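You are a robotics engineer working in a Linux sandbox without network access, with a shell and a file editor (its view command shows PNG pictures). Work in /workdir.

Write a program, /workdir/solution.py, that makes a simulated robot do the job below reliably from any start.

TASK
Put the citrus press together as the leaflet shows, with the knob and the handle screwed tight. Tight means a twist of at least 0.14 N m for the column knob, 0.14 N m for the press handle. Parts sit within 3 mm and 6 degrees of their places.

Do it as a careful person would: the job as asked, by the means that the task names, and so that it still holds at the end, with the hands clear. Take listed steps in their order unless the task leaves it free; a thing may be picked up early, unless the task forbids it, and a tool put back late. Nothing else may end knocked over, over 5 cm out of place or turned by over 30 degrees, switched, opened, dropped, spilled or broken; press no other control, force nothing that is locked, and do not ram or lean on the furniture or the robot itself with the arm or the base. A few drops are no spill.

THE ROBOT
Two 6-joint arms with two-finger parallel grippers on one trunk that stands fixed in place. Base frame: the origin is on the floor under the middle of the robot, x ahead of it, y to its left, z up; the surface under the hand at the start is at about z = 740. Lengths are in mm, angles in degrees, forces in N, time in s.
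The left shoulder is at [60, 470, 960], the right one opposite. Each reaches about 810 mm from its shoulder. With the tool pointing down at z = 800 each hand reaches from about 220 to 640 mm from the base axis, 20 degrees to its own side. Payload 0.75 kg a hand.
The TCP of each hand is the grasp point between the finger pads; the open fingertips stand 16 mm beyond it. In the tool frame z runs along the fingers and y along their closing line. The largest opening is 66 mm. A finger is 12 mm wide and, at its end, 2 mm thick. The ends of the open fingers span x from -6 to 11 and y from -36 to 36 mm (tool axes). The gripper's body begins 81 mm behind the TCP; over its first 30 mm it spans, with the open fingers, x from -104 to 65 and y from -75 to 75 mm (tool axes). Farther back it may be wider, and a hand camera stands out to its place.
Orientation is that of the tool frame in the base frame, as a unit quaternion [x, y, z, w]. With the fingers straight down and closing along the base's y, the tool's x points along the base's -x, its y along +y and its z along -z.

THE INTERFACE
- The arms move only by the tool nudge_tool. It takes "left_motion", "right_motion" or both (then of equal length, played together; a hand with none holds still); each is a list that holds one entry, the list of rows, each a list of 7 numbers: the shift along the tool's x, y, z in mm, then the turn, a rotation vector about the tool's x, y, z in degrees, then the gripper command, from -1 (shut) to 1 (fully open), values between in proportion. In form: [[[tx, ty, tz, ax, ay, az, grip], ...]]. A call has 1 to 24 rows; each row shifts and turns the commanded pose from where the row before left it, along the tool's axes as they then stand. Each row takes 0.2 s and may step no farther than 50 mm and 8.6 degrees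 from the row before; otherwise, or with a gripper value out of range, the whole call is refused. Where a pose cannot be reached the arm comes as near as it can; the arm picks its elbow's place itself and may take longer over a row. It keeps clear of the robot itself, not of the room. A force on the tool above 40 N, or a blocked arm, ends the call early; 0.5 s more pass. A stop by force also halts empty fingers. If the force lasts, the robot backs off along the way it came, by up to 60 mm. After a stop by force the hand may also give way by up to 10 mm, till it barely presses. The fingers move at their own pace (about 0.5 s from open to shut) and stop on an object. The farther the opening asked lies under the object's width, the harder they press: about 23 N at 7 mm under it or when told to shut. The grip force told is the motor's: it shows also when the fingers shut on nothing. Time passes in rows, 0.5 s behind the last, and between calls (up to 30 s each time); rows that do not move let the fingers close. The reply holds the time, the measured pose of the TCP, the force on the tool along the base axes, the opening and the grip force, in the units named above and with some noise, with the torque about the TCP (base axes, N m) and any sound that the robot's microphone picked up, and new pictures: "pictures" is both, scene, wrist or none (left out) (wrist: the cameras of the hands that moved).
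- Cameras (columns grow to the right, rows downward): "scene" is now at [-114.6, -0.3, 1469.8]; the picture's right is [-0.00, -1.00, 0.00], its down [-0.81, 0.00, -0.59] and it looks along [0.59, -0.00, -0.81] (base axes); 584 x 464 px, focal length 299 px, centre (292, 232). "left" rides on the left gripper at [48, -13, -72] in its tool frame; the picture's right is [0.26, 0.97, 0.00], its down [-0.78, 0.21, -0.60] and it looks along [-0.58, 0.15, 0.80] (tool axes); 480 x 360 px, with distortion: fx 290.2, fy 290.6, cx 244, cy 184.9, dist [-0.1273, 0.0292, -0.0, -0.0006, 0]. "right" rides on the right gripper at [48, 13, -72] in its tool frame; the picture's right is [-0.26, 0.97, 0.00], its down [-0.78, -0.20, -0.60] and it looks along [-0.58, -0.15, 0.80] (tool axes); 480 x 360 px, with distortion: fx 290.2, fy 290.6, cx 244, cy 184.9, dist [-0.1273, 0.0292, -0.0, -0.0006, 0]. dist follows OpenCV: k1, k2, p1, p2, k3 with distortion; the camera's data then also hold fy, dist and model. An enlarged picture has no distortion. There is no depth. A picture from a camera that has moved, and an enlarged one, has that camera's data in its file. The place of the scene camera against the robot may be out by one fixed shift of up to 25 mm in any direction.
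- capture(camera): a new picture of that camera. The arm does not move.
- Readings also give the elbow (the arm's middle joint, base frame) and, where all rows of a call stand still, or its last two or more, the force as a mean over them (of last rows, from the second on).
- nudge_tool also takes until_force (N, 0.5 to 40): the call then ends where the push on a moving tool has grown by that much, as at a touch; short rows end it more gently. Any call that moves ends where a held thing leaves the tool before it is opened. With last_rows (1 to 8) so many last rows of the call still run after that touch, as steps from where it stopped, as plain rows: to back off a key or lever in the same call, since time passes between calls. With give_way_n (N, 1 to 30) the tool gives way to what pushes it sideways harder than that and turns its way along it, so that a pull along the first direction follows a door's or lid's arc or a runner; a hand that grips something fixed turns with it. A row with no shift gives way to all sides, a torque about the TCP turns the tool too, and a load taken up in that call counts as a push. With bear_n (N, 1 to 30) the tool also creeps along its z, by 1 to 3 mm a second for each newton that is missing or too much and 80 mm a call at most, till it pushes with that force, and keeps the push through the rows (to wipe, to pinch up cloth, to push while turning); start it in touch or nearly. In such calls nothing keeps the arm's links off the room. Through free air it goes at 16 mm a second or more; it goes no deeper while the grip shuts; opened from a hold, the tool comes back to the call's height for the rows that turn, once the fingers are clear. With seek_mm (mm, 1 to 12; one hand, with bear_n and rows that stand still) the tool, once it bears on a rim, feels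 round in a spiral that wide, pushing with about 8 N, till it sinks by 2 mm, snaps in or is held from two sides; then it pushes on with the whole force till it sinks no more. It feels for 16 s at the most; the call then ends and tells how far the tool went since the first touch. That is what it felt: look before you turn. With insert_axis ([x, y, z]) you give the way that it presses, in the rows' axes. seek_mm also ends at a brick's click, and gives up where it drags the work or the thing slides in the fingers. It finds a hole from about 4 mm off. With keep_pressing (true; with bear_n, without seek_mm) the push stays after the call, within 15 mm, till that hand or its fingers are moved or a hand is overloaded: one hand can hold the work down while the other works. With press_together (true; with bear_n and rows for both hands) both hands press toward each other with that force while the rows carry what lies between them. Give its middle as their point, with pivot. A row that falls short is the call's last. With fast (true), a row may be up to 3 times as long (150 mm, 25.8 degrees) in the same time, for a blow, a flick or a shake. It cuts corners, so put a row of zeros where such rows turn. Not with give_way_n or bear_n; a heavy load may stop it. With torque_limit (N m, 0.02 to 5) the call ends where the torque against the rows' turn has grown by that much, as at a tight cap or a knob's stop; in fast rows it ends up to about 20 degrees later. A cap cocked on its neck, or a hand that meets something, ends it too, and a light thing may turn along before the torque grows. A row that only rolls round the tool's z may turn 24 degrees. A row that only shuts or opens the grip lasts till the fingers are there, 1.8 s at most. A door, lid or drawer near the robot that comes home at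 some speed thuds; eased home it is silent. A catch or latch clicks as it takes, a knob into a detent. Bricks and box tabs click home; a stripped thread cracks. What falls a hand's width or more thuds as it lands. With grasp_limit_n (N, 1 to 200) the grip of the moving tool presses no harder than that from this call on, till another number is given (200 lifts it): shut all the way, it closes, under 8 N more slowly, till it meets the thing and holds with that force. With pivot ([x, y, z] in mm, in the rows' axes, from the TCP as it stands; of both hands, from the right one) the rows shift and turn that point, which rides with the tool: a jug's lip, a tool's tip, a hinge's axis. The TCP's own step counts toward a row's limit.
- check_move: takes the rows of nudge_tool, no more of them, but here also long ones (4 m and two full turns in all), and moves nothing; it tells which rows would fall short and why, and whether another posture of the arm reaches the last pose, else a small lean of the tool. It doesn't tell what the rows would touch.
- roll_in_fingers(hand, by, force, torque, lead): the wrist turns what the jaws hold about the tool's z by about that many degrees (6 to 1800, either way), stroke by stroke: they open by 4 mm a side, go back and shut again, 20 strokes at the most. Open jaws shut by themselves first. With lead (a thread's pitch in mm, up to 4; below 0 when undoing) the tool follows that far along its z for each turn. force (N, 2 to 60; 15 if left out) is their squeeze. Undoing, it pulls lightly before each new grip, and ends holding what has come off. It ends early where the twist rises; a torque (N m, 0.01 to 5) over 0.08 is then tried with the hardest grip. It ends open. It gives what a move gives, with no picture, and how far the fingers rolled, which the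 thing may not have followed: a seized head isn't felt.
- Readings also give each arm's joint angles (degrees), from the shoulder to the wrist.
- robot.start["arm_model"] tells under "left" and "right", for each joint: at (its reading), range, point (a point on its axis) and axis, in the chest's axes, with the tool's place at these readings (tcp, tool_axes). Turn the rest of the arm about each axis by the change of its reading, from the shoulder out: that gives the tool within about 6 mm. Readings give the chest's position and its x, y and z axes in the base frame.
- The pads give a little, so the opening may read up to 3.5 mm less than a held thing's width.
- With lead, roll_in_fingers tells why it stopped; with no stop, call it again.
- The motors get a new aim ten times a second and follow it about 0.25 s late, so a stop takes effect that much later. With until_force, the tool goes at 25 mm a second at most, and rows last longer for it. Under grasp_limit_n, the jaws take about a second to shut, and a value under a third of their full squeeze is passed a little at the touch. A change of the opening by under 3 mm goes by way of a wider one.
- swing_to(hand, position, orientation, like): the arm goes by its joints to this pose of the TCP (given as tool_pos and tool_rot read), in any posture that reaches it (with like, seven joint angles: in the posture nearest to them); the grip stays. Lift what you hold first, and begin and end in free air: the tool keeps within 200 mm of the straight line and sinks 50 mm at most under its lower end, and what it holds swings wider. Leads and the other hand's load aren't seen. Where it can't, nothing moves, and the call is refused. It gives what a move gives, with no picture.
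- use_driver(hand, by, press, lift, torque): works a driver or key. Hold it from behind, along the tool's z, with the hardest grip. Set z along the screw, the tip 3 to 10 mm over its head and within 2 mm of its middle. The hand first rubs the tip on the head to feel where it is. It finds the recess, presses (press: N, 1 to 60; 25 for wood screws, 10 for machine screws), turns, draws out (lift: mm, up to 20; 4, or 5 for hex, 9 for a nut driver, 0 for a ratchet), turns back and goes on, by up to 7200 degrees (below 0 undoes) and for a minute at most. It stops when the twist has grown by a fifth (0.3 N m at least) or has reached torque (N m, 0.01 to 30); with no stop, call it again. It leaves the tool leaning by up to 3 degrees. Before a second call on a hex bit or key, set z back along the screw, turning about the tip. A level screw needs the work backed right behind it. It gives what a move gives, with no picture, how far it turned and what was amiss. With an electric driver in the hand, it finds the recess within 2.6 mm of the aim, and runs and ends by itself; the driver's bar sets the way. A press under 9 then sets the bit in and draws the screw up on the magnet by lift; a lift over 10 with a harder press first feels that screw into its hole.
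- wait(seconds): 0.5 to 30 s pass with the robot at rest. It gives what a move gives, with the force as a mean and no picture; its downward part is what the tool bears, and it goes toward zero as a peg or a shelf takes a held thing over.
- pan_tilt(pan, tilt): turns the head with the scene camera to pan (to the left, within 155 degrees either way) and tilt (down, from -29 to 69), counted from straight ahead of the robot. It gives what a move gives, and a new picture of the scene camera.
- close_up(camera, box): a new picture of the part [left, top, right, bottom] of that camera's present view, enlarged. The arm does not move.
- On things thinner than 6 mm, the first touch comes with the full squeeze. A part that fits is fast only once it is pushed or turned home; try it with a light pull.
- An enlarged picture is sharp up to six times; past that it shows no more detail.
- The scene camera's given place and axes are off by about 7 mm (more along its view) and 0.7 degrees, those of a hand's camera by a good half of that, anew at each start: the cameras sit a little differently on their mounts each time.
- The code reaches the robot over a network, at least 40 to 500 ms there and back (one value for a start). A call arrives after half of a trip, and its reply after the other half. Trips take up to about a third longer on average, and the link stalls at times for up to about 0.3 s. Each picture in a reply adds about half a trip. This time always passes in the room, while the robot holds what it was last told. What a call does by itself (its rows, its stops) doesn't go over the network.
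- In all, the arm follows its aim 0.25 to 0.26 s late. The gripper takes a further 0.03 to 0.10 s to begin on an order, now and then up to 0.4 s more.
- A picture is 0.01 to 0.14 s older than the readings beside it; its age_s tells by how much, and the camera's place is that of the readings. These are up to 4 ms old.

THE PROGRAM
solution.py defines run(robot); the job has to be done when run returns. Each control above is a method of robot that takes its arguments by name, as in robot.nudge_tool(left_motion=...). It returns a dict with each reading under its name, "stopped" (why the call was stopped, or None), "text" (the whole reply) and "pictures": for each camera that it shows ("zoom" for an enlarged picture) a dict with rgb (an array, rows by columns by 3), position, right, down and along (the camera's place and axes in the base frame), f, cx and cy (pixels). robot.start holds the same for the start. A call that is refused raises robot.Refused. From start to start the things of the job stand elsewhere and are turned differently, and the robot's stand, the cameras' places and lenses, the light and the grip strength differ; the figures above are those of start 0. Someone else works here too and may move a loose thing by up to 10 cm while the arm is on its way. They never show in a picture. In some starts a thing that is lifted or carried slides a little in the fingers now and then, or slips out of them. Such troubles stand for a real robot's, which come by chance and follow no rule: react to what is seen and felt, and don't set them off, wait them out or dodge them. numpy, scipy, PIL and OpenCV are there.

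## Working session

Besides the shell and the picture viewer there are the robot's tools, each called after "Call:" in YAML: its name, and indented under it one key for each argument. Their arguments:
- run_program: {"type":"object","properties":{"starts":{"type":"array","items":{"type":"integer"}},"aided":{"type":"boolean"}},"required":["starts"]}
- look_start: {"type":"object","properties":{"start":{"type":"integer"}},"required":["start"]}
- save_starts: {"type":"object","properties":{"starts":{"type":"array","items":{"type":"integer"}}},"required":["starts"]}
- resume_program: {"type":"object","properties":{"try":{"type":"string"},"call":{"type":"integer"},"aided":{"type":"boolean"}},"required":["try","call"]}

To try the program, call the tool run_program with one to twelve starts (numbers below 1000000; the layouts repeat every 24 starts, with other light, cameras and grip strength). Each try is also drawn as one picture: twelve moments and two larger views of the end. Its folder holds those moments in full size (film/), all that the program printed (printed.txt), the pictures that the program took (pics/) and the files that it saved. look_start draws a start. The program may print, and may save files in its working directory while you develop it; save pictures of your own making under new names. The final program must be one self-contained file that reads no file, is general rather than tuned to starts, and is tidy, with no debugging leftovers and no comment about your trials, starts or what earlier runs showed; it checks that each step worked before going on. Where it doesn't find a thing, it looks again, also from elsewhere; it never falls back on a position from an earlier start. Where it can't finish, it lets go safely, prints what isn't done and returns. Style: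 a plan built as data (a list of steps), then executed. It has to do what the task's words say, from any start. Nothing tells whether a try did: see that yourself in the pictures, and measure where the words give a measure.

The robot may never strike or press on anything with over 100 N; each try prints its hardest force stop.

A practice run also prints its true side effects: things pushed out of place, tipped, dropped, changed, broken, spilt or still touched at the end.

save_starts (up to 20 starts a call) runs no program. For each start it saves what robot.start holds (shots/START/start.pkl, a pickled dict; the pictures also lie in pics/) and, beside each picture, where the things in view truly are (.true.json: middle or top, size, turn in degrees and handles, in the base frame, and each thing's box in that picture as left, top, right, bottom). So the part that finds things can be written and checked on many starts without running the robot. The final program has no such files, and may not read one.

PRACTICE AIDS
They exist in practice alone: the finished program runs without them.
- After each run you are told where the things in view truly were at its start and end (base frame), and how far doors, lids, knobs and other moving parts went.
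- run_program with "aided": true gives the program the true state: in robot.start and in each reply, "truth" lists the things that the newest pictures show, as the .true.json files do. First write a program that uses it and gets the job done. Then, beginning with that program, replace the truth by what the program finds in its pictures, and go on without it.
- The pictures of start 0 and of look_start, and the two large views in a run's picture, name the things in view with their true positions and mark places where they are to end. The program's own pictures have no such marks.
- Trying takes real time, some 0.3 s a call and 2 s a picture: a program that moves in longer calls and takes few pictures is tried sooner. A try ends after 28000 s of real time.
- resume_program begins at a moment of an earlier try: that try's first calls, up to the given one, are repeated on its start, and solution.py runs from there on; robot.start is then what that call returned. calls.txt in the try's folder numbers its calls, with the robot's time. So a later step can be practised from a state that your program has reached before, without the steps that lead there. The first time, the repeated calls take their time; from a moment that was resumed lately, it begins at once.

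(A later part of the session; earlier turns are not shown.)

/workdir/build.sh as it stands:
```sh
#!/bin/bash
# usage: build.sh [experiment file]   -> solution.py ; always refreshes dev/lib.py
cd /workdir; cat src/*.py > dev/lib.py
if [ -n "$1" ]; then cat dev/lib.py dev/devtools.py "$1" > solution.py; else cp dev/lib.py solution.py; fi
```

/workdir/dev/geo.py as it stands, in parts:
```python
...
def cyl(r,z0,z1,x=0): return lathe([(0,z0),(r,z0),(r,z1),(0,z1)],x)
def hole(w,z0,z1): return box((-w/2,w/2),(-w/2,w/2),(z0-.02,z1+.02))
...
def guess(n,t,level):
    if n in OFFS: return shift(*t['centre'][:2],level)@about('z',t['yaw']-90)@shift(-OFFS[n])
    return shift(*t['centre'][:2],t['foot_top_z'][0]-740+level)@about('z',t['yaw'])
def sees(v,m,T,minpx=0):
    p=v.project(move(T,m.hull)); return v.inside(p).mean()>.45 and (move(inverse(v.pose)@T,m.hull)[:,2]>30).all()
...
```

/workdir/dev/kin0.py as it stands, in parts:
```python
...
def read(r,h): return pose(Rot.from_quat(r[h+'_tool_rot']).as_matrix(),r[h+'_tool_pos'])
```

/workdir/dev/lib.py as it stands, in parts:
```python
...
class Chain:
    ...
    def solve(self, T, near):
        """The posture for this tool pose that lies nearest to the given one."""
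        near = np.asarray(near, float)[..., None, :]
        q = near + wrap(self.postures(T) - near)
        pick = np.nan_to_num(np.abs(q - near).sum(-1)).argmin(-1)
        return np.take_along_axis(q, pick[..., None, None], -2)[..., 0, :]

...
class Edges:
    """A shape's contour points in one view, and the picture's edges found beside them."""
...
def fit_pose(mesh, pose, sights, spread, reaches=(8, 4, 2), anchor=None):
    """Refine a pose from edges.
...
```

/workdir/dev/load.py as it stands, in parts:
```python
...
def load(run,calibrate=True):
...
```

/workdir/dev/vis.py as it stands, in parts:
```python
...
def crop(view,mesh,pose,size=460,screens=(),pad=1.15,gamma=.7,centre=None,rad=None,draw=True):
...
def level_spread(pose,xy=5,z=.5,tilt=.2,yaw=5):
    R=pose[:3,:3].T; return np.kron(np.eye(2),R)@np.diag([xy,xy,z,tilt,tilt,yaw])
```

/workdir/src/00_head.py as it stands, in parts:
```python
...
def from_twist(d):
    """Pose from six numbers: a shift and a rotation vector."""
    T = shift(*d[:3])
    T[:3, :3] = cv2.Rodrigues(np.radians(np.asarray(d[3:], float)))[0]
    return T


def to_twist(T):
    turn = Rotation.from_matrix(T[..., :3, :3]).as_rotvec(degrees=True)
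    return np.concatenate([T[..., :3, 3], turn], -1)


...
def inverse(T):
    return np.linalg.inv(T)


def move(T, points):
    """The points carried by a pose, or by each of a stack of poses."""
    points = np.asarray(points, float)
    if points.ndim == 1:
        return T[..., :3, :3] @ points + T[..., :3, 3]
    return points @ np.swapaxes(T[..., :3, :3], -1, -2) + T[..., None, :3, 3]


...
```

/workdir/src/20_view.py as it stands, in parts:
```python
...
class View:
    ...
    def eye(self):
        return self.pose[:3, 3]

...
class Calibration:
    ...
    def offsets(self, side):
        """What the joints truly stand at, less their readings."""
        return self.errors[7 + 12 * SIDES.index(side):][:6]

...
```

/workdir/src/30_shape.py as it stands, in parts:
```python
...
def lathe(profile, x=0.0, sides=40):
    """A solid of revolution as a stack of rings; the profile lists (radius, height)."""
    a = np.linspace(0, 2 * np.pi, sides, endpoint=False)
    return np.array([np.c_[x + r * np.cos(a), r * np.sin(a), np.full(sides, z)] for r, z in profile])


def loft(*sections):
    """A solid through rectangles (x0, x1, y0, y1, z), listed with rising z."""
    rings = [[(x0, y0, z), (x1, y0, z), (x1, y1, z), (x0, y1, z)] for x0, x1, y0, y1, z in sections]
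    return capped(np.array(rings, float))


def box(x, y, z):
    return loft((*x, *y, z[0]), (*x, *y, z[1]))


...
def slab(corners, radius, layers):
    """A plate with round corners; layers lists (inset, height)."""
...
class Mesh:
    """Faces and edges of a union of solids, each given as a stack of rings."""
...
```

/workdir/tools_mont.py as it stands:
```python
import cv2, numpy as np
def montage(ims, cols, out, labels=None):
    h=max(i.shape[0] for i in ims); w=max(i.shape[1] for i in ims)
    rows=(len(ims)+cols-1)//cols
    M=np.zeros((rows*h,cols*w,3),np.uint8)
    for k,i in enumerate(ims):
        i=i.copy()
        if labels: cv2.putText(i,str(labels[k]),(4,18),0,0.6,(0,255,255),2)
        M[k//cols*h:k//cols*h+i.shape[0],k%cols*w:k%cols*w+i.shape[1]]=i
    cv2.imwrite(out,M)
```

```bash
cd /workdir && cat dev/geo.py dev/load.py dev/vis.py dev/expbase.py dev/kin0.py
```

```text
from vis import *
def cyl(r,z0,z1,x=0): return lathe([(0,z0),(r,z0),(r,z1),(0,z1)],x)
def hole(w,z0,z1): return box((-w/2,w/2),(-w/2,w/2),(z0-.02,z1+.02))
G={}
G['press base']=(dict(back=10,front=135,wb=30,wf=44,r=27,z0=1,z1=16,col=9,top=255,tip=268,seat=96,so=30,si=26.5,sh=19,stud=4),lambda p:[
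  slab([(-p['back'],-p['wb']),(p['front'],-p['wf']),(p['front'],p['wf']),(-p['back'],p['wb'])],p['r'],[(0,p['z0']),(0,p['z1']-3),(.4,p['z1']-1.5),(1.5,p['z1']-.4),(3,p['z1'])]),
  box((-p['col'],p['col']),(-p['col'],p['col']),(p['z1'],p['top'])), cyl(p['stud'],p['top'],p['tip']),
  lathe([(p['si'],p['z1']),(p['so'],p['z1']),(p['so'],p['sh']),(p['si'],p['sh']),(p['si'],p['z1'])],p['seat'])])
G['spacer sleeve']=(dict(r=18,h=90,w=19.5),lambda p:[cyl(p['r'],0,p['h']),hole(p['w'],0,p['h'])])
G['ring bracket']=(dict(r=20,h=28,w=19.5,ro=48,ri=40,rh=10,x=96,nw=9,nh=10),lambda p:[cyl(p['r'],0,p['h']),hole(p['w'],0,p['h']),
  lathe([(p['ri'],0),(p['ro'],0),(p['ro'],p['rh']),(p['ri'],p['rh']),(p['ri'],0)],p['x']),box((15,p['x']-p['ro']+3),(-p['nw'],p['nw']),(0,p['nh']))])
G['press head']=(dict(r=20,h=46,w=19.5,aw=12,a0=33,a1=46,end=112,x=96,sx=86,tip=56,stud=4,d0=40,d1=38,d2=33,d3=24,d4=12,dz=0),lambda p:[cyl(p['r'],0,p['h']),hole(p['w'],0,p['h']),
  box((14,p['end']),(-p['aw'],p['aw']),(p['a0'],p['a1'])),cyl(p['stud'],p['a1'],p['tip'],p['sx']),
  lathe([(0,p['dz']),(p['d0'],p['dz']),(p['d1'],10),(p['d2'],19),(p['d3'],27),(p['d4'],32),(0,34)],p['x'])])
G['juice cup']=(dict(r0=25,r1=29,h=56),lambda p:[lathe([(0,0),(p['r0'],0),(p['r1'],p['h']),(p['r1']-.8,p['h']),(p['r0']-.8,1),(0,1)])])
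G['strainer cone']=(dict(r=41.5,t=1.5,c0=24.5,c1=23,c2=19,c3=12,c4=5,h=43),lambda p:[lathe([(0,0),(p['r'],0),(p['r'],p['t']),(p['c0'],p['t']),(p['c1'],12),(p['c2'],23),(p['c3'],34),(p['c4'],40.5),(0,p['h'])])])
G['juice funnel']=(dict(s=5,sz=12,r1=35,z1=25,r2=38,z2=37,r=46.5,z3=38,h=52,ri=38,zi=39,r4=34,z4=27),lambda p:[lathe([(0,0),(p['s'],0),(p['s'],p['sz']),(p['r1'],p['z1']),(p['r2'],p['z2']),(p['r'],p['z3']),(p['r'],p['h']),(p['r']-.8,p['h']),(p['r']-.8,p['zi']),(p['ri'],p['zi']),(p['r4'],p['z4']),(4,p['sz']+1),(0,p['sz']+1)])])
G['column knob']=(dict(r0=11.5,z0=15,r1=16.7,h=29),lambda p:[lathe([(0,0),(p['r0'],0),(p['r0'],p['z0']),(p['r1'],p['z0']),(p['r1'],p['h']-1),(p['r1']-1,p['h']),(0,p['h'])])])
G['press handle']=(dict(r0=9.5,r1=9.5,r2=8,r3=12,r4=13.4,r5=13.4,r6=11.5,r7=7,h=98),lambda p:[lathe([(0,0),(p['r0'],0),(p['r1'],12),(p['r2'],19),(p['r3'],36),(p['r4'],60),(p['r5'],85),(p['r6'],92),(p['r7'],96.5),(0,p['h'])])])
G['drying ring']=(dict(ro=49,ri=40,h=40),lambda p:[lathe([(p['ri'],0),(p['ro'],0),(p['ro'],p['h']),(p['ri'],p['h']),(p['ri'],0)])])
G['peg board']=(dict(a=65,b=35,h=12,x=35,y=0,r=3.5,t=22),lambda p:[box((-p['a'],p['a']),(-p['b'],p['b']),(0,p['h']))]+[cyl(p['r'],p['h'],p['t'],s*p['x'])+[0,p['y'],0] for s in(-1,1)])
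G['coil spring']=(dict(r=16.3,w=1.7,n=9,z0=1.7,z1=73.3),lambda p:[coil(p['r'],p['w'],[(0,p['z0']),(9,p['z1'])])])
OFFS={'press base':61,'ring bracket':62,'press head':58}
def guess(n,t,level):
    if n in OFFS: return shift(*t['centre'][:2],level)@about('z',t['yaw']-90)@shift(-OFFS[n])
    return shift(*t['centre'][:2],t['foot_top_z'][0]-740+level)@about('z',t['yaw'])
def sees(v,m,T,minpx=0):
    p=v.project(move(T,m.hull)); return v.inside(p).mean()>.45 and (move(inverse(v.pose)@T,m.hull)[:,2]>30).all()
if __name__=='__main__':
    cal,scene,looks,truth=load('004_start0'); ims=[]
    for n,(p,f) in G.items():
        m=Mesh(f(p)); T=guess(n,truth[n],cal.level)
        if n=='juice funnel': continue
        vs=[v for v in scene+looks if sees(v,m,T)]
        best=max([v for v in scene[3:] if sees(v,m,T)] or [v for v in scene if sees(v,m,T)],key=lambda v:-np.linalg.norm(v.project(move(T,m.middle))-v.size/2))
        T2,S=fit_pose(m,T,[(v,np.eye(4),[]) for v in vs],level_spread(T),(8,5,3,2))
        print(n,len(vs),T2[:3,3]-T[:3,3],wrap(heading(T2)-heading(T)))
        ims.append(crop(best,m,T2))
    montage(ims,4,'/workdir/tmp/a.png')
import pickle,sys,time,os,glob
sys.path.insert(0,'/workdir/dev'); sys.path.insert(0,'/workdir')
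from lib import *
from tools_mont import montage
np.set_printoptions(precision=2,suppress=True,linewidth=170)
def load(run,calibrate=True):
    LOG=pickle.load(open(f'/workdir/runs/{run}/log.pkl','rb'))
    cal=Calibration(LOG[0][2],740.)
    scene=[];looks=[];last=LOG[0][2];truth={}
    for i,(n,k,r) in enumerate(LOG):
        if 'left_tool_pos' in r: last=r
        for t in r.get('truth',[]): truth[t['name']]=t
        if n=='start': continue
        for cam,p in r.get('pictures',{}).items():
            v=View(p); v.index=i; v.kind=cam
            if cam=='zoom': cam=k['camera']
            v.hands={s:(np.array(last[s+'_joint angles'])[JOINTS],last[s+'_finger_gap']) for s in SIDES}
            if cam!='scene':
                v.side=cam; v.hands[cam]=(cal.chains[cam].solve(v.told@inverse(cal.mounts[cam]),v.hands[cam][0]),v.hands[cam][1]); looks.append(v)
            elif v.kind=='zoom': scene.append(v)
    f=f'/workdir/runs/{run}/cal.npy'
    if calibrate and os.path.exists(f): cal.errors=np.load(f)
    elif calibrate:
        t=time.time(); g=cal.adjust(scene[:3],looks[:50] if run.startswith('004') else looks[:12]); np.save(f,cal.errors); print(run,g,round(time.time()-t,1),'s')
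    for v in scene+looks: v.pose=cal.camera(v)
    return cal,scene,looks,truth
if __name__=='__main__':
    for run in sorted(os.listdir('/workdir/runs')):
        if run[:3] in('004','005','006'):
            cal=load(run)[0]; e=cal.errors; print('  scene',e[:7],'\n  L',e[7:19],'\n  R',e[19:])
from load import *
def crop(view,mesh,pose,size=460,screens=(),pad=1.15,gamma=.7,centre=None,rad=None,draw=True):
    c=view.project(move(pose,mesh.middle if centre is None else centre))
    if rad is None:
        p=view.project(move(pose,mesh.hull)); c=(p.min(0)+p.max(0))/2; r=(p.max(0)-p.min(0)).max()/2*pad
    else: r=rad*view.focal[0]/np.linalg.norm(move(pose,centre)-view.eye)
    k=size/2/r
    M=np.array([[k,0,size/2-k*c[0]],[0,k,size/2-k*c[1]]])
    im=cv2.warpAffine((255*(view.rgb[...,::-1]/255.)**gamma).astype(np.uint8),M,(size,size),flags=cv2.INTER_CUBIC)
    if draw:
        e=Edges(view,mesh,pose,screens,2,count=500); s=e.support()
        for p,ss in zip(e.pixels,s): cv2.circle(im,tuple(np.round((M[:,:2]@p+M[:,2])*8).astype(int)),9,(0,255,255) if ss>.4 else (255,0,255),-1,cv2.LINE_AA,3)
    return im
def level_spread(pose,xy=5,z=.5,tilt=.2,yaw=5):
    R=pose[:3,:3].T; return np.kron(np.eye(2),R)@np.diag([xy,xy,z,tilt,tilt,yaw])
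import pickle, time
LOG=[]
class X:
    def __init__(s,robot):
        s.robot=robot; LOG.append(('start',{},robot.start)); s.last=robot.start
    def call(s,name,**k):
        try: r=getattr(s.robot,name)(**k)
        except s.robot.Refused as e:
            print(name,'REFUSED',e); return None
        LOG.append((name,k,r))
        if 'left_tool_pos' in r: s.last=r
        if r.get('stopped'): print(len(LOG),name,r['stopped'])
        return r
    def swingq(s,h,q):
        T=fk(h,q)
        return s.call('swing_to',hand=h,position=T[:3,3].tolist(),orientation=Rot.from_matrix(T[:3,:3]).as_quat().tolist(),like=[float(a) for a in q])
    def swing(s,h,T):
        qs=ik(h,T)
        if not qs: print('no ik'); return None
        return s.swingq(h,min(qs,key=lambda q:abs(q[4])))
    def zoom(s,cam,c,p,f):
        n=f/c['f']
        d=np.array(p)-c['position']; u=c['cx']+c['f']*d@c['right']/(d@c['along']); v=c['cy']+c['f']*d@c['down']/(d@c['along'])
        H,W=c['rgb'].shape[:2]
        return s.call('close_up',camera=cam,box=[u-W/2/n,v-H/2/n,u+W/2/n,v+H/2/n])
    def save(s): pickle.dump(LOG,open('log.pkl','wb'))
import numpy as np
from scipy.spatial.transform import Rotation as Rot
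def rx(a):
    c,s=np.cos(a),np.sin(a); return np.array([[1,0,0],[0,c,-s],[0,s,c]])
def ry(a):
    c,s=np.cos(a),np.sin(a); return np.array([[c,0,s],[0,1,0],[-s,0,c]])
def rz(a):
    c,s=np.cos(a),np.sin(a); return np.array([[c,-s,0],[s,c,0],[0,0,1]])
def pose(R=np.eye(3),p=(0,0,0)):
    T=np.eye(4);T[:3,:3]=R;T[:3,3]=p;return T
def poe(m,q):
    T=np.eye(4)
    for p,a,q0,qq in zip(m['point'],m['axis'],m['at'],q):
        a=np.array(a,float)
        if not a.any(): continue
        R=Rot.from_rotvec(a/np.linalg.norm(a)*np.radians(qq-q0)).as_matrix(); p=np.array(p)
        T=T@pose(R,p-R@p)
    return pose(p=(0,0,960))@T@pose(np.array(m['tool_axes']).T,m['tcp'])
def fk(side,q):
    s=1 if side=='left' else -1
    q=np.radians(q)
    T=pose(rz(-s*q[0]),(60,470*s,960))@pose(ry(q[1]))@pose(ry(q[3]-np.pi/2),(59.55,0,300))@pose(rx(-s*q[4]),(300,0,0))@pose(ry(q[5]))@pose(rx(-s*q[6]))@pose(ry(np.pi/2),(199.7,0,0))
    return T
LIM=np.array([[-175,175],[-104,70],[0,0],[2,178],[-175,175],[-105,126],[-175,175]])
def ik(side,T):
    s=1 if side=='left' else -1
    w=T[:3,3]-199.7*T[:3,2]-np.array([60,470*s,960])
    az=np.arctan2(w[1],w[0]); r=np.hypot(w[0],w[1]); d=np.hypot(r,w[2])
    a=np.hypot(59.55,300); b=300
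    if d>a+b-1: return []
    A=np.arccos((a*a+d*d-b*b)/(2*a*d)); B=np.arccos((b*b+d*d-a*a)/(2*b*d)); el=np.arctan2(w[2],r)
    q1=np.pi/2-(el+A)-np.arctan2(59.55,300); pitch=B-el; q3=pitch-q1+np.pi/2
    M=(rz(az)@ry(pitch)).T@T[:3,:3]@ry(-np.pi/2)
    out=[]
    for sg in (1,-1):
        q5=sg*np.arccos(np.clip(M[0,0],-1,1))
        q4=np.arctan2(sg*M[1,0],-sg*M[2,0]); q6=np.arctan2(sg*M[0,1],sg*M[0,2])
        q=np.degrees([-s*az,q1,0,q3,-s*q4,q5,-s*q6])
        if (q>=LIM[:,0]).all() and (q<=LIM[:,1]).all(): out.append(q)
    return out
def tool(p,yaw,tilt=0,roll=0):
    # fingers lean from straight down toward the heading yaw
    return pose(rz(np.radians(yaw))@ry(np.pi-np.radians(tilt))@rz(np.radians(roll)),p)
def read(r,h): return pose(Rot.from_quat(r[h+'_tool_rot']).as_matrix(),r[h+'_tool_pos'])
```

```bash
cd /workdir && ls runs runs/* | head -80; ls pics start0 start0/pics; cat tmp/truth.txt | head -60
```

```text
runs:
003_start0
004_start0
005_start25
005_start26
005_start27
005_start28
005_start34
005_start35
005_start38
005_start40
005_start42
005_start47
006_start0

runs/003_start0:
calls.txt
film
film.png
pics
printed.txt
solution.py

runs/004_start0:
cal.npy
calls.txt
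film
film.png
log.pkl
pics
printed.txt
solution.py

runs/005_start25:
cal.npy
calls.txt
film
film.png
log.pkl
pics
printed.txt
solution.py

runs/005_start26:
cal.npy
calls.txt
film
film.png
log.pkl
pics
printed.txt
solution.py

runs/005_start27:
cal.npy
calls.txt
film
film.png
log.pkl
pics
printed.txt
solution.py

runs/005_start28:
cal.npy
calls.txt
film
film.png
log.pkl
pics
printed.txt
solution.py

runs/005_start34:
cal.npy
calls.txt
film
film.png
log.pkl
pics
pics:

start0:
pics

start0/pics:
000_left.json
000_left.png
000_right.json
000_right.png
000_scene.json
000_scene.png
blue glass cloth
   4 {'name': 'blue glass cloth', 'centre': [307.0, 814.0, 755.0], 'corners': [[204.0, 764.0, 759.0], [317.0, 700.0, 741.0], [444.0, 786.0, 741.0], [376.0, 935.0, 746.0]], 'top_z': 785.0}
   15 {'name': 'blue glass cloth', 'centre': [258.0, 864.0, 755.0], 'corners': [[154.0, 814.0, 759.0], [267.0, 750.0, 741.0], [394.0, 836.0, 741.0], [326.0, 985.0, 746.0]], 'top_z': 785.0}
coil spring
   0 663 152 777 yaw -63 tilt 0 740 815 [36.0, 36.0, 75.0]
   1 292 67 777 yaw 111 tilt 0 740 815 
   2 571 238 777 yaw -70 tilt 0 740 815 
   3 593 213 777 yaw 42 tilt 0 740 815 
   4 630 126 777 yaw -80 tilt 0 740 815 
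   5 559 438 777 yaw 108 tilt 0 740 815 
   6 532 339 777 yaw -68 tilt 0 740 815 
   7 532 233 777 yaw -177 tilt 0 740 815 
   8 548 197 777 yaw 117 tilt 0 740 815 
   9 599 308 777 yaw -36 tilt 0 740 815 
   10 548 338 777 yaw -140 tilt 0 740 815 
   11 635 249 777 yaw 14 tilt 0 740 815 
   12 562 235 777 yaw -70 tilt 0 740 815 
   13 593 173 777 yaw 148 tilt 0 740 815 
   14 633 93 777 yaw -31 tilt 0 740 815 
   15 299 91 777 yaw -74 tilt 0 740 815 
   16 403 89 777 yaw -156 tilt 0 740 815 
   17 402 104 777 yaw -112 tilt 0 740 815 
   18 572 318 777 yaw -153 tilt 0 740 815 
   19 458 255 777 yaw 176 tilt 0 740 815 
   20 460 224 777 yaw -154 tilt 0 740 815 
   21 292 66 777 yaw 20 tilt 0 740 815 
   22 427 178 777 yaw -12 tilt 0 740 815 
   23 415 313 777 yaw -123 tilt 0 740 815 
column knob
   0 449 -144 754 yaw -97 tilt 0 740 769 [34.0, 34.0, 29.0]
   1 435 -388 754 yaw 109 tilt 0 740 769 
   2 486 -286 766 yaw -160 tilt 0 752 781 
   3 455 -369 754 yaw -147 tilt 0 740 769 
   4 391 -314 754 yaw 113 tilt 0 740 769 
   5 464 -47 754 yaw -42 tilt 0 740 769 
   6 581 -352 766 yaw 18 tilt 0 752 781 
   7 498 -86 754 yaw -172 tilt 0 740 769 
   8 542 -359 754 yaw -47 tilt 0 740 769 
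   9 528 -316 754 yaw 129 tilt 0 740 769 
   10 381 -354 754 yaw 4 tilt 0 740 769 
   11 555 -215 755 yaw 73 tilt 70 730 781 
   12 476 -341 754 yaw -165 tilt 0 740 769 
   13 554 -214 755 yaw -87 tilt 70 730 781 
   14 414 -253 754 yaw 3 tilt 0 740 769 
   15 405 -287 754 yaw -73 tilt 0 740 769 
   16 624 -330 766 yaw -47 tilt 0 752 781 
   17 552 -373 754 yaw 17 tilt 0 740 769 
   18 402 -166 754 yaw 16 tilt 180 740 769 
   19 452 -385 754 yaw -18 tilt 0 740 769 
   20 470 -276 766 yaw 131 tilt 0 752 781 
   21 531 -282 766 yaw 55 tilt 0 752 781 
   22 579 -147 766 yaw 98 tilt 0 752 781 
   23 405 -348 756 yaw -156 tilt 73 729 782 
drying ring
   0 381 -229 760 yaw 90 tilt 0 740 780 [98.0, 98.0, 40.0]
   1 339 -311 760 yaw 85 tilt 0 740 780 
   2 353 -280 760 yaw 90 tilt 0 740 780 
   3 353 -180 760 yaw 90 tilt 0 740 780 
   4 390 -212 760 yaw 85 tilt 0 740 780 
   5 334 -78 760 yaw 102 tilt 0 740 780 
```

View /workdir/start0/pics/000_scene.png

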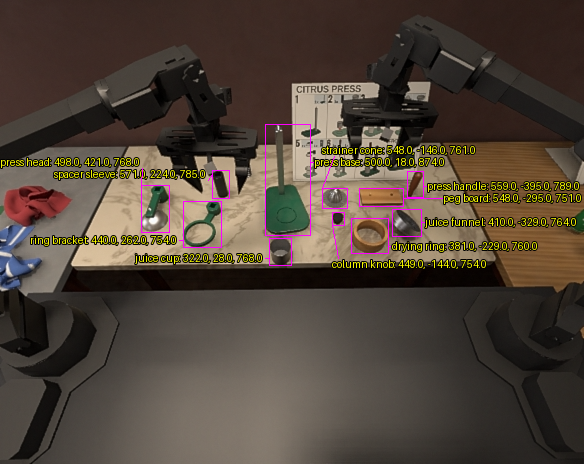

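```bash
cd /workdir && ./build.sh && cd dev && time python geo.py; ls ../runs/004_start0/pics | head -80 | tr '\n' ' '; cat ../tmp/truth.txt | sed -n 60,330p | grep -v "^  " 
```

```text
press base 11 [ 0.43  1.93 -1.29] 0.4698178210815058
spacer sleeve 16 [ 0.91  1.05 -0.61] -4.580974593570403
ring bracket 20 [ 0.32  1.54 -0.67] 0.4411419632848492
press head 15 [-0.47  2.29 -1.67] 0.31941892341257017
juice cup 21 [ 0.35  1.21 -0.28] 0.9328477198736209
strainer cone 18 [0.82 1.44 0.01] 0.22966698478037983
column knob 24 [ 0.62  1.4  -0.15] -1.771061189440502
press handle 12 [1.06 1.64 1.12] -1.331242736934172
drying ring 24 [1.12 1.53 0.04] -0.2782159362232619
peg board 22 [ 1.15  1.42 -0.7 ] 0.14708545909417126
coil spring 19 [ 0.72  1.38 -0.55] 0.23423165923409783
000_left.json 000_left.png 000_right.json 000_right.png 000_scene.json 000_scene.png 004_scene.json 004_scene.png 005_zoom.json 005_zoom.png 006_zoom.json 006_zoom.png 007_zoom.json 007_zoom.png 008_zoom.json 008_zoom.png 009_zoom.json 009_zoom.png 010_zoom.json 010_zoom.png 011_zoom.json 011_zoom.png 012_zoom.json 012_zoom.png 013_zoom.json 013_zoom.png 014_zoom.json 014_zoom.png 015_zoom.json 015_zoom.png 016_zoom.json 016_zoom.png 019_left.json 019_left.png 022_left.json 022_left.png 024_left.json 024_left.png 027_left.json 027_left.png 029_left.json 029_left.png 031_left.json 031_left.png 034_left.json 034_left.png 036_left.json 036_left.png 039_left.json 039_left.png 041_left.json 041_left.png 044_left.json 044_left.png 046_left.json 046_left.png 049_left.json 049_left.png 051_left.json 051_left.png 054_left.json 054_left.png 056_left.json 056_left.png 059_left.json 059_left.png 061_left.json 061_left.png 064_left.json 064_left.png 066_left.json 066_left.png 069_left.json 069_left.png 071_left.json 071_left.png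 075_right.json 075_right.png 077_right.json 077_right.png juice cup
juice funnel
leaflet
peg board
press base
press handle
press head
red napkin
ring bracket
spacer sleeve
strainer cone
real	0m7.996s
user	0m8.723s
sys	0m1.746s
```

View /workdir/tmp/a.png

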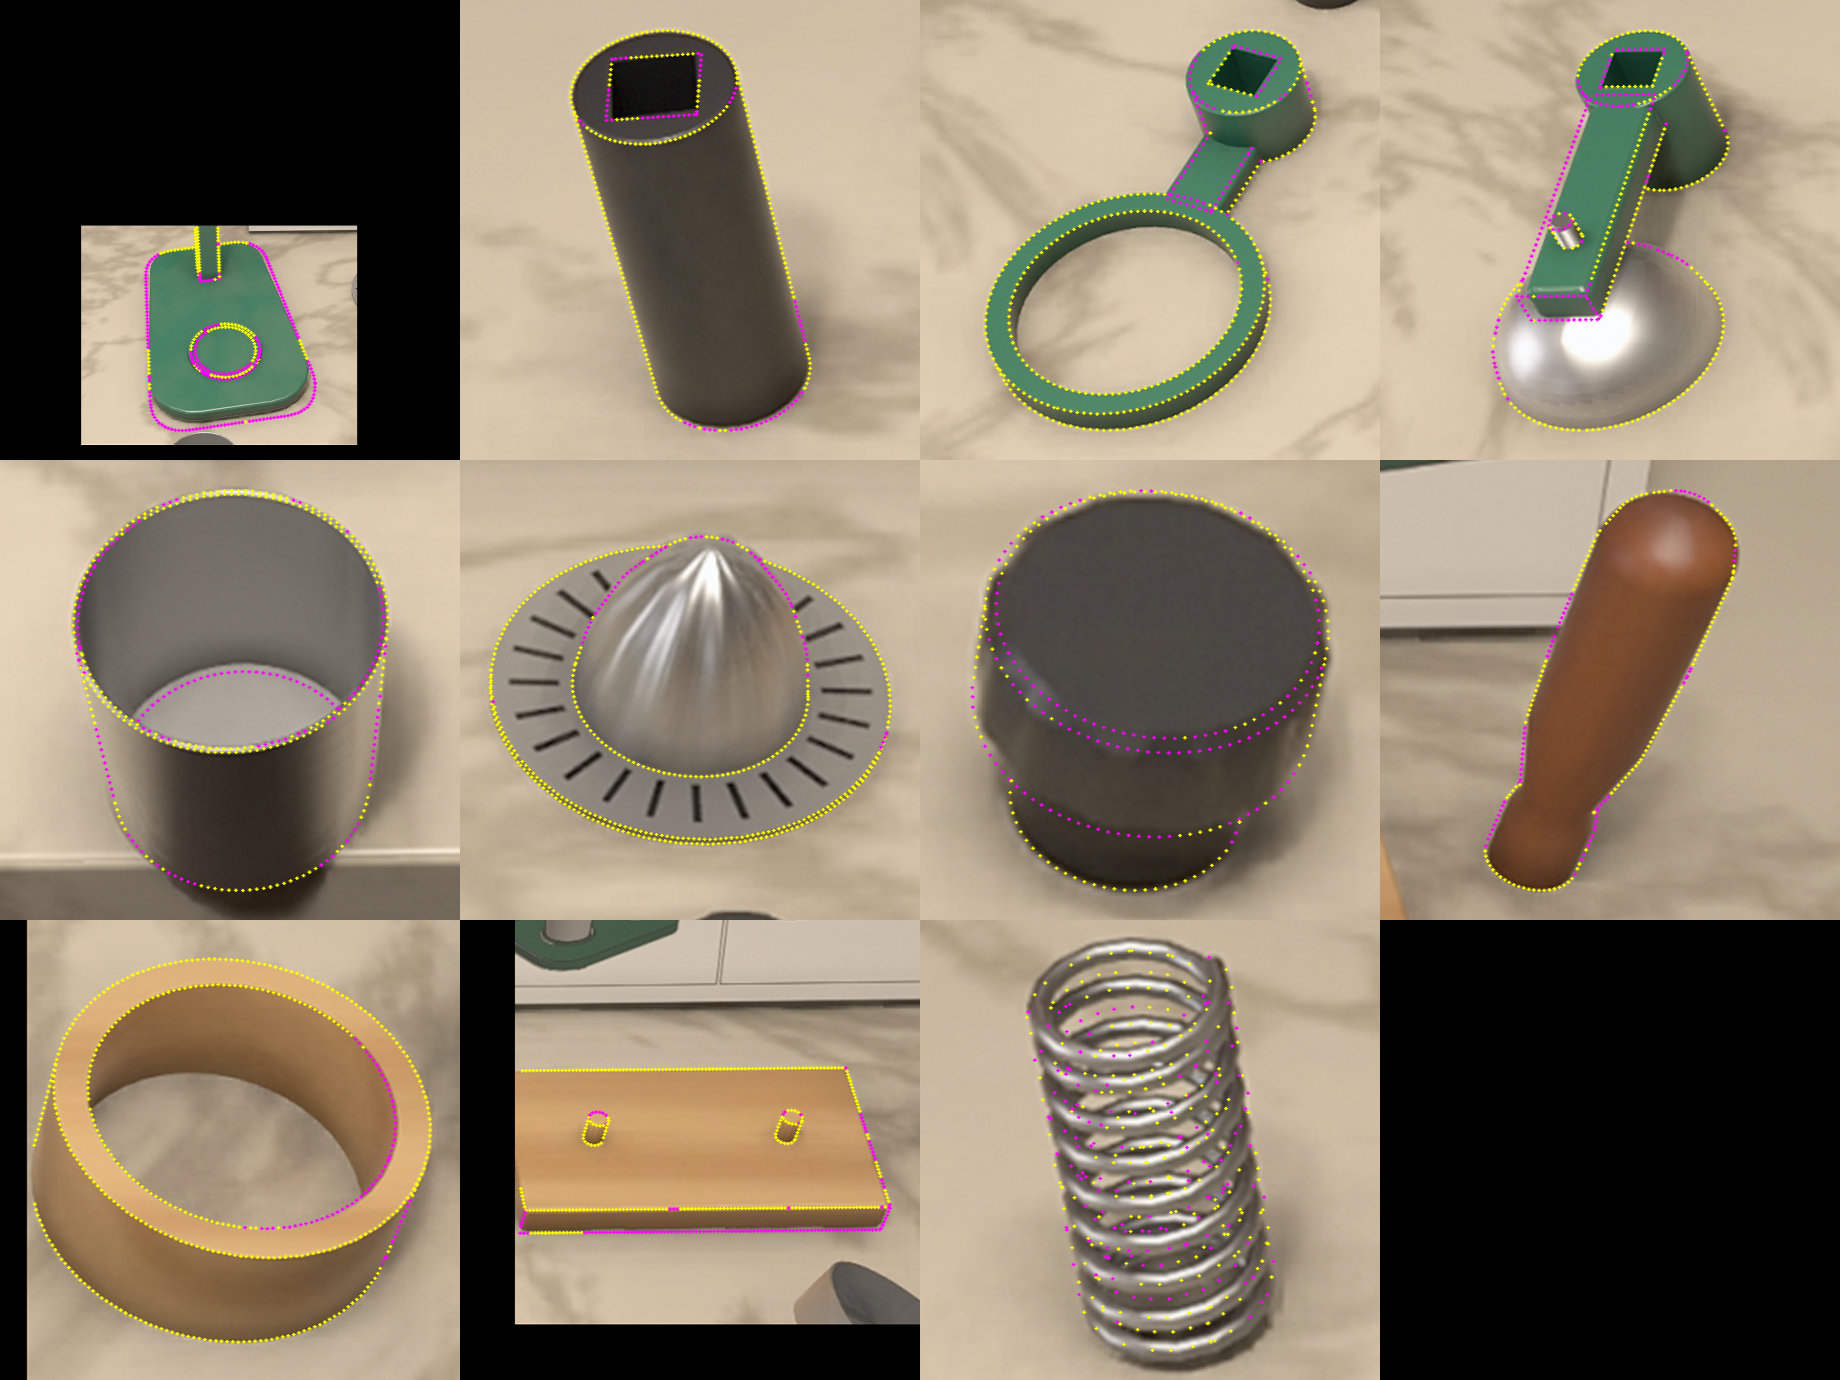

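```bash
cd /workdir && python - <<'E'
import re
s=open('src/30_shape.py').read()
s=s.replace('''def loft(*sections):''','''def tube(inner, outer, z, x=0.0):
    seam = ((inner + outer) / 2, z[0])
    return lathe([seam, (outer, z[0]), (outer, z[1]), (inner, z[1]), (inner, z[0]), seam], x)


def loft(*sections):''')
open('src/30_shape.py','w').write(s)
E
./build.sh
cat > dev/shapefit.py <<'E'
from vis import *
def locate(mesh,pts):
    a=mesh.ends[:,0]; d=mesh.ends[:,1]-a; L=(d*d).sum(1)+1e-9
    idx=[];fr=[]
    for p in pts:
        t=np.clip(((p-a)*d).sum(1)/L,0,1); k=np.linalg.norm(a+t[:,None]*d-p,axis=1).argmin(); idx.append(k); fr.append(t[k])
    return np.array(idx,int),np.array(fr)
def shapefit(f,p,free,groups,reaches=(4,3,2,1.5),wob=(.4,.08),sd=2.,count=500):
    """groups: list of dict(T=pose, S=spread, views=[(view,screens)])"""
    p=dict(p); p0=dict(p); n=len(free)
    for g in groups: g['d']=[np.zeros(6) for _ in g['views']]; g.setdefault('A',g['T'].copy())
    for reach in reaches:
        m=Mesh(f(p)); D=[(Mesh(f({**p,k:p[k]+.01})).ends-m.ends)/.01 for k in free]
        rows=[]
        for gi,g in enumerate(groups):
            for vi,(v,scr) in enumerate(g['views']):
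                T=g['T']@from_twist(g['d'][vi])
                e=Edges(v,m,T,scr,reach,count)
                if len(e.points)<10: continue
                idx,fr=locate(m,e.points); C=inverse(v.pose)@T; o=e.offsets(move(C,e.points))
                Jp=np.array([(e.offsets(move(C,e.points+.01*(d[idx,0]*(1-fr[:,None])+d[idx,1]*fr[:,None])))-o)/.01 for d in D]).reshape(n,len(o))
                Jt=np.array([(e.offsets(move(C@from_twist(t),e.points))-o)/.01 for t in .01*np.eye(6)])
                rows.append((gi,vi,e,Jp,Jt))
        G=len(groups); N=n+6*G+6*len(rows); x=np.zeros(N)
        for width in np.geomspace(.7*reach,max(.6,.25*reach),6):
            H=np.zeros((N,N)); b=np.zeros(N)
            H[range(n),range(n)]+=1/sd**2; b[:n]-=(np.array([p[k]-p0[k] for k in free])+x[:n])/sd**2
            for gi,g in enumerate(groups):
                P=np.linalg.inv(g['S']@g['S'].T); s=slice(n+6*gi,n+6*gi+6); H[s,s]+=P; b[s]-=P@(to_twist(inverse(g['A'])@g['T'])+x[s])
            for r,(gi,vi,e,Jp,Jt) in enumerate(rows):
                ii=np.r_[0:n,n+6*gi:n+6*gi+6,n+6*G+6*r:n+6*G+6*r+6]; J=np.vstack([Jp,Jt,Jt])
                gap=e.found-(x[ii]@J)[:,None]; vote=e.strength**2*np.exp(-.5*(gap/width)**2); tot=vote.sum(1)
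                gp=(vote*gap).sum(1)/(tot+1e-9); tr=tot/(tot+.15)
                H[np.ix_(ii,ii)]+=(J*tr)@J.T; b[ii]+=(J*tr)@gp
                w=1/np.repeat(wob,3)**2*4; j=ii[-6:]; H[j,j]+=w; b[j]-=w*(groups[gi]['d'][vi]+x[j])
            x+=np.linalg.solve(H,b)
        for k,d in zip(free,x): p[k]+=d
        for gi,g in enumerate(groups): g['T']=g['T']@from_twist(x[n+6*gi:][:6])
        for r,(gi,vi,*_) in enumerate(rows): groups[gi]['d'][vi]+=x[n+6*G+6*r:][:6]
    s=np.sqrt(np.diag(np.linalg.inv(H)))[:n]
    print('  '+' '.join(f'{k}={p[k]:.2f}({e:.2f})' for k,e in zip(free,s)))
    return p
def show(f,p,g,k=4,size=460,**kw):
    m=Mesh(f(p)); order=sorted(range(len(g['views'])),key=lambda i:-g['views'][i][0].focal[0]/np.linalg.norm(g['views'][i][0].eye-move(g['T'],m.middle)))
    return [crop(g['views'][i][0],m,g['T']@from_twist(g['d'][i]),size,g['views'][i][1],**kw) for i in order[:k]]
E
cat > dev/geo2.py <<'E'
from shapefit import *
from geo import guess,sees,cyl,hole
G={}
G['press base']=(dict(back=9,front=128,wb=29,wf=40,r=27,z1=16,col=8.5,top=255,tip=268,seat=96,so=29,si=26.5,sh=19,stud=4,c=2),lambda p:[
  slab([(-p['back'],-p['wb']),(p['front'],-p['wf']),(p['front'],p['wf']),(-p['back'],p['wb'])],p['r'],[(0,0),(0,p['z1']-p['c']),(.3*p['c'],p['z1']-.3*p['c']),(p['c'],p['z1'])]),
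  box((-p['col'],p['col']),(-p['col'],p['col']),(p['z1'],p['top'])), cyl(p['stud'],p['top'],p['tip']),
  tube(p['si'],p['so'],(p['z1'],p['sh']),p['seat'])])
G['spacer sleeve']=(dict(r=18,h=90,w=18.8),lambda p:[cyl(p['r'],0,p['h']),hole(p['w'],0,p['h'])])
G['ring bracket']=(dict(r=20,h=28,w=18.8,ro=48,ri=40,rh=10,x=96,nw=9,nh=10),lambda p:[cyl(p['r'],0,p['h']),hole(p['w'],0,p['h']),
  tube(p['ri'],p['ro'],(0,p['rh']),p['x']),box((15,p['x']-p['ro']+3),(-p['nw'],p['nw']),(0,p['nh']))])
G['press head']=(dict(r=20,h=46,w=18.8,aw=10,a0=33,a1=46,end=108,x=96,sx=86,tip=56,stud=4,d0=40,d1=38,d2=33,d3=24,d4=12,dz=0),lambda p:[cyl(p['r'],0,p['h']),hole(p['w'],0,p['h']),
  box((14,p['end']),(-p['aw'],p['aw']),(p['a0'],p['a1'])),cyl(p['stud'],p['a1'],p['tip'],p['sx']),
  lathe([(0,p['dz']),(p['d0'],p['dz']),(p['d1'],10),(p['d2'],19),(p['d3'],27),(p['d4'],32),(0,34)],p['x'])])
G['juice cup']=(dict(r0=25,r1=29,h=56,t=.8,fl=3,ri=24),lambda p:[lathe([(0,0),(p['r0'],0),(p['r1'],p['h']),(p['r1']-p['t'],p['h']),(p['ri'],p['fl']),(0,p['fl'])])])
G['strainer cone']=(dict(r=41.5,t=1.5,c0=24.5,c1=23,c2=19,c3=12,c4=5,h=43),lambda p:[lathe([(0,0),(p['r'],0),(p['r'],p['t']),(p['c0'],p['t']),(p['c1'],12),(p['c2'],23),(p['c3'],34),(p['c4'],40.5),(0,p['h'])])])
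G['column knob']=(dict(r0=11.5,z0=13,r1=16.5,h=29),lambda p:[lathe([(0,0),(p['r0'],0),(p['r0'],p['z0']),(p['r1'],p['z0']),(p['r1'],p['h']-1),(p['r1']-1,p['h']),(0,p['h'])])])
G['press handle']=(dict(r0=9.5,r1=9.5,r2=8,r3=12,r4=13.4,r5=13.4,r6=11.5,r7=7,h=98,z1=12,z2=19,z3=36),lambda p:[lathe([(0,0),(p['r0'],0),(p['r1'],p['z1']),(p['r2'],p['z2']),(p['r3'],p['z3']),(p['r4'],60),(p['r5'],85),(p['r6'],92),(p['r7'],96),(0,p['h'])])])
G['drying ring']=(dict(ro=49,ri=40,h=40),lambda p:[tube(p['ri'],p['ro'],(0,p['h']))])
G['peg board']=(dict(a=65,b=35,h=12,x=35,y=0,r=3.5,t=22),lambda p:[box((-p['a'],p['a']),(-p['b'],p['b']),(0,p['h']))]+[cyl(p['r'],p['h'],p['t'],s*p['x'])+[0,p['y'],0] for s in(-1,1)])
if __name__=='__main__':
    runs=['004_start0','005_start25','005_start27','005_start40','005_start47']
    data=[load(r) for r in runs]; ims=[]
    for n in sys.argv[1:]:
        p,f=G[n]; m=Mesh(f(p)); groups=[]
        for cal,scene,looks,truth in data:
            if n not in truth or truth[n].get('tilt',0)>3: continue
            T=guess(n,truth[n],cal.level); vs=[v for v in scene+looks if sees(v,m,T)]
            if not vs: continue
            S=level_spread(T,z=.5,tilt=.1); T2,_=fit_pose(m,T,[(v,np.eye(4),[]) for v in vs],S,(8,5,3))
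            groups.append(dict(T=T2,A=T,S=S,views=[(v,[]) for v in vs]))
        print(n,[len(g['views']) for g in groups]); p=shapefit(f,p,list(p),groups)
        print('  dz',np.array([g['T'][2,3]-g['A'][2,3] for g in groups]))
        ims+=show(f,p,groups[0],4)
    montage(ims,4,'/workdir/tmp/a.png')
E
cd dev; time python geo2.py 'press base' 'press head' 'ring bracket' 'spacer sleeve'
```

```text
press base [10, 5, 4, 3, 5]
  back=1.48(0.19) front=119.84(0.17) wb=18.24(0.18) wf=33.26(0.18) r=35.82(0.18) z1=14.35(0.07) col=8.70(0.02) top=255.12(0.26) tip=267.25(0.52) seat=94.68(0.09) so=31.04(0.06) si=29.30(0.05) sh=13.62(0.11) stud=2.15(0.25) c=-0.01(0.19)
  dz [-0.55 -0.12  0.25  1.14  0.1 ]
press head [15, 8, 7, 5, 6]
  r=20.47(0.03) h=44.16(0.11) w=17.92(0.09) aw=11.01(0.02) a0=30.33(0.14) a1=43.13(0.12) end=107.73(0.08) x=94.84(0.07) sx=84.80(0.09) tip=55.19(0.20) stud=3.20(0.05) d0=40.05(0.04) d1=37.48(0.08) d2=31.69(0.14) d3=22.41(1.10) d4=12.00(1.98) dz=-0.36(0.15)
  dz [ 0.3  -0.62  0.49  1.17 -0.16]
ring bracket [20, 8, 8, 8, 5]
  r=20.66(0.02) h=26.96(0.08) w=18.11(0.07) ro=47.94(0.02) ri=39.93(0.02) rh=9.22(0.05) x=95.00(0.04) nw=10.61(0.03) nh=8.70(0.11)
  dz [ 0.21 -0.12  0.58  1.33  0.32]
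spacer sleeve [16, 6, 6, 8, 5]
  r=17.52(0.02) h=89.22(0.10) w=18.12(0.08)
  dz [ 0.03  0.56  0.91  0.81 -0.07]
real	0m25.260s
user	0m34.999s
sys	0m1.639s
```

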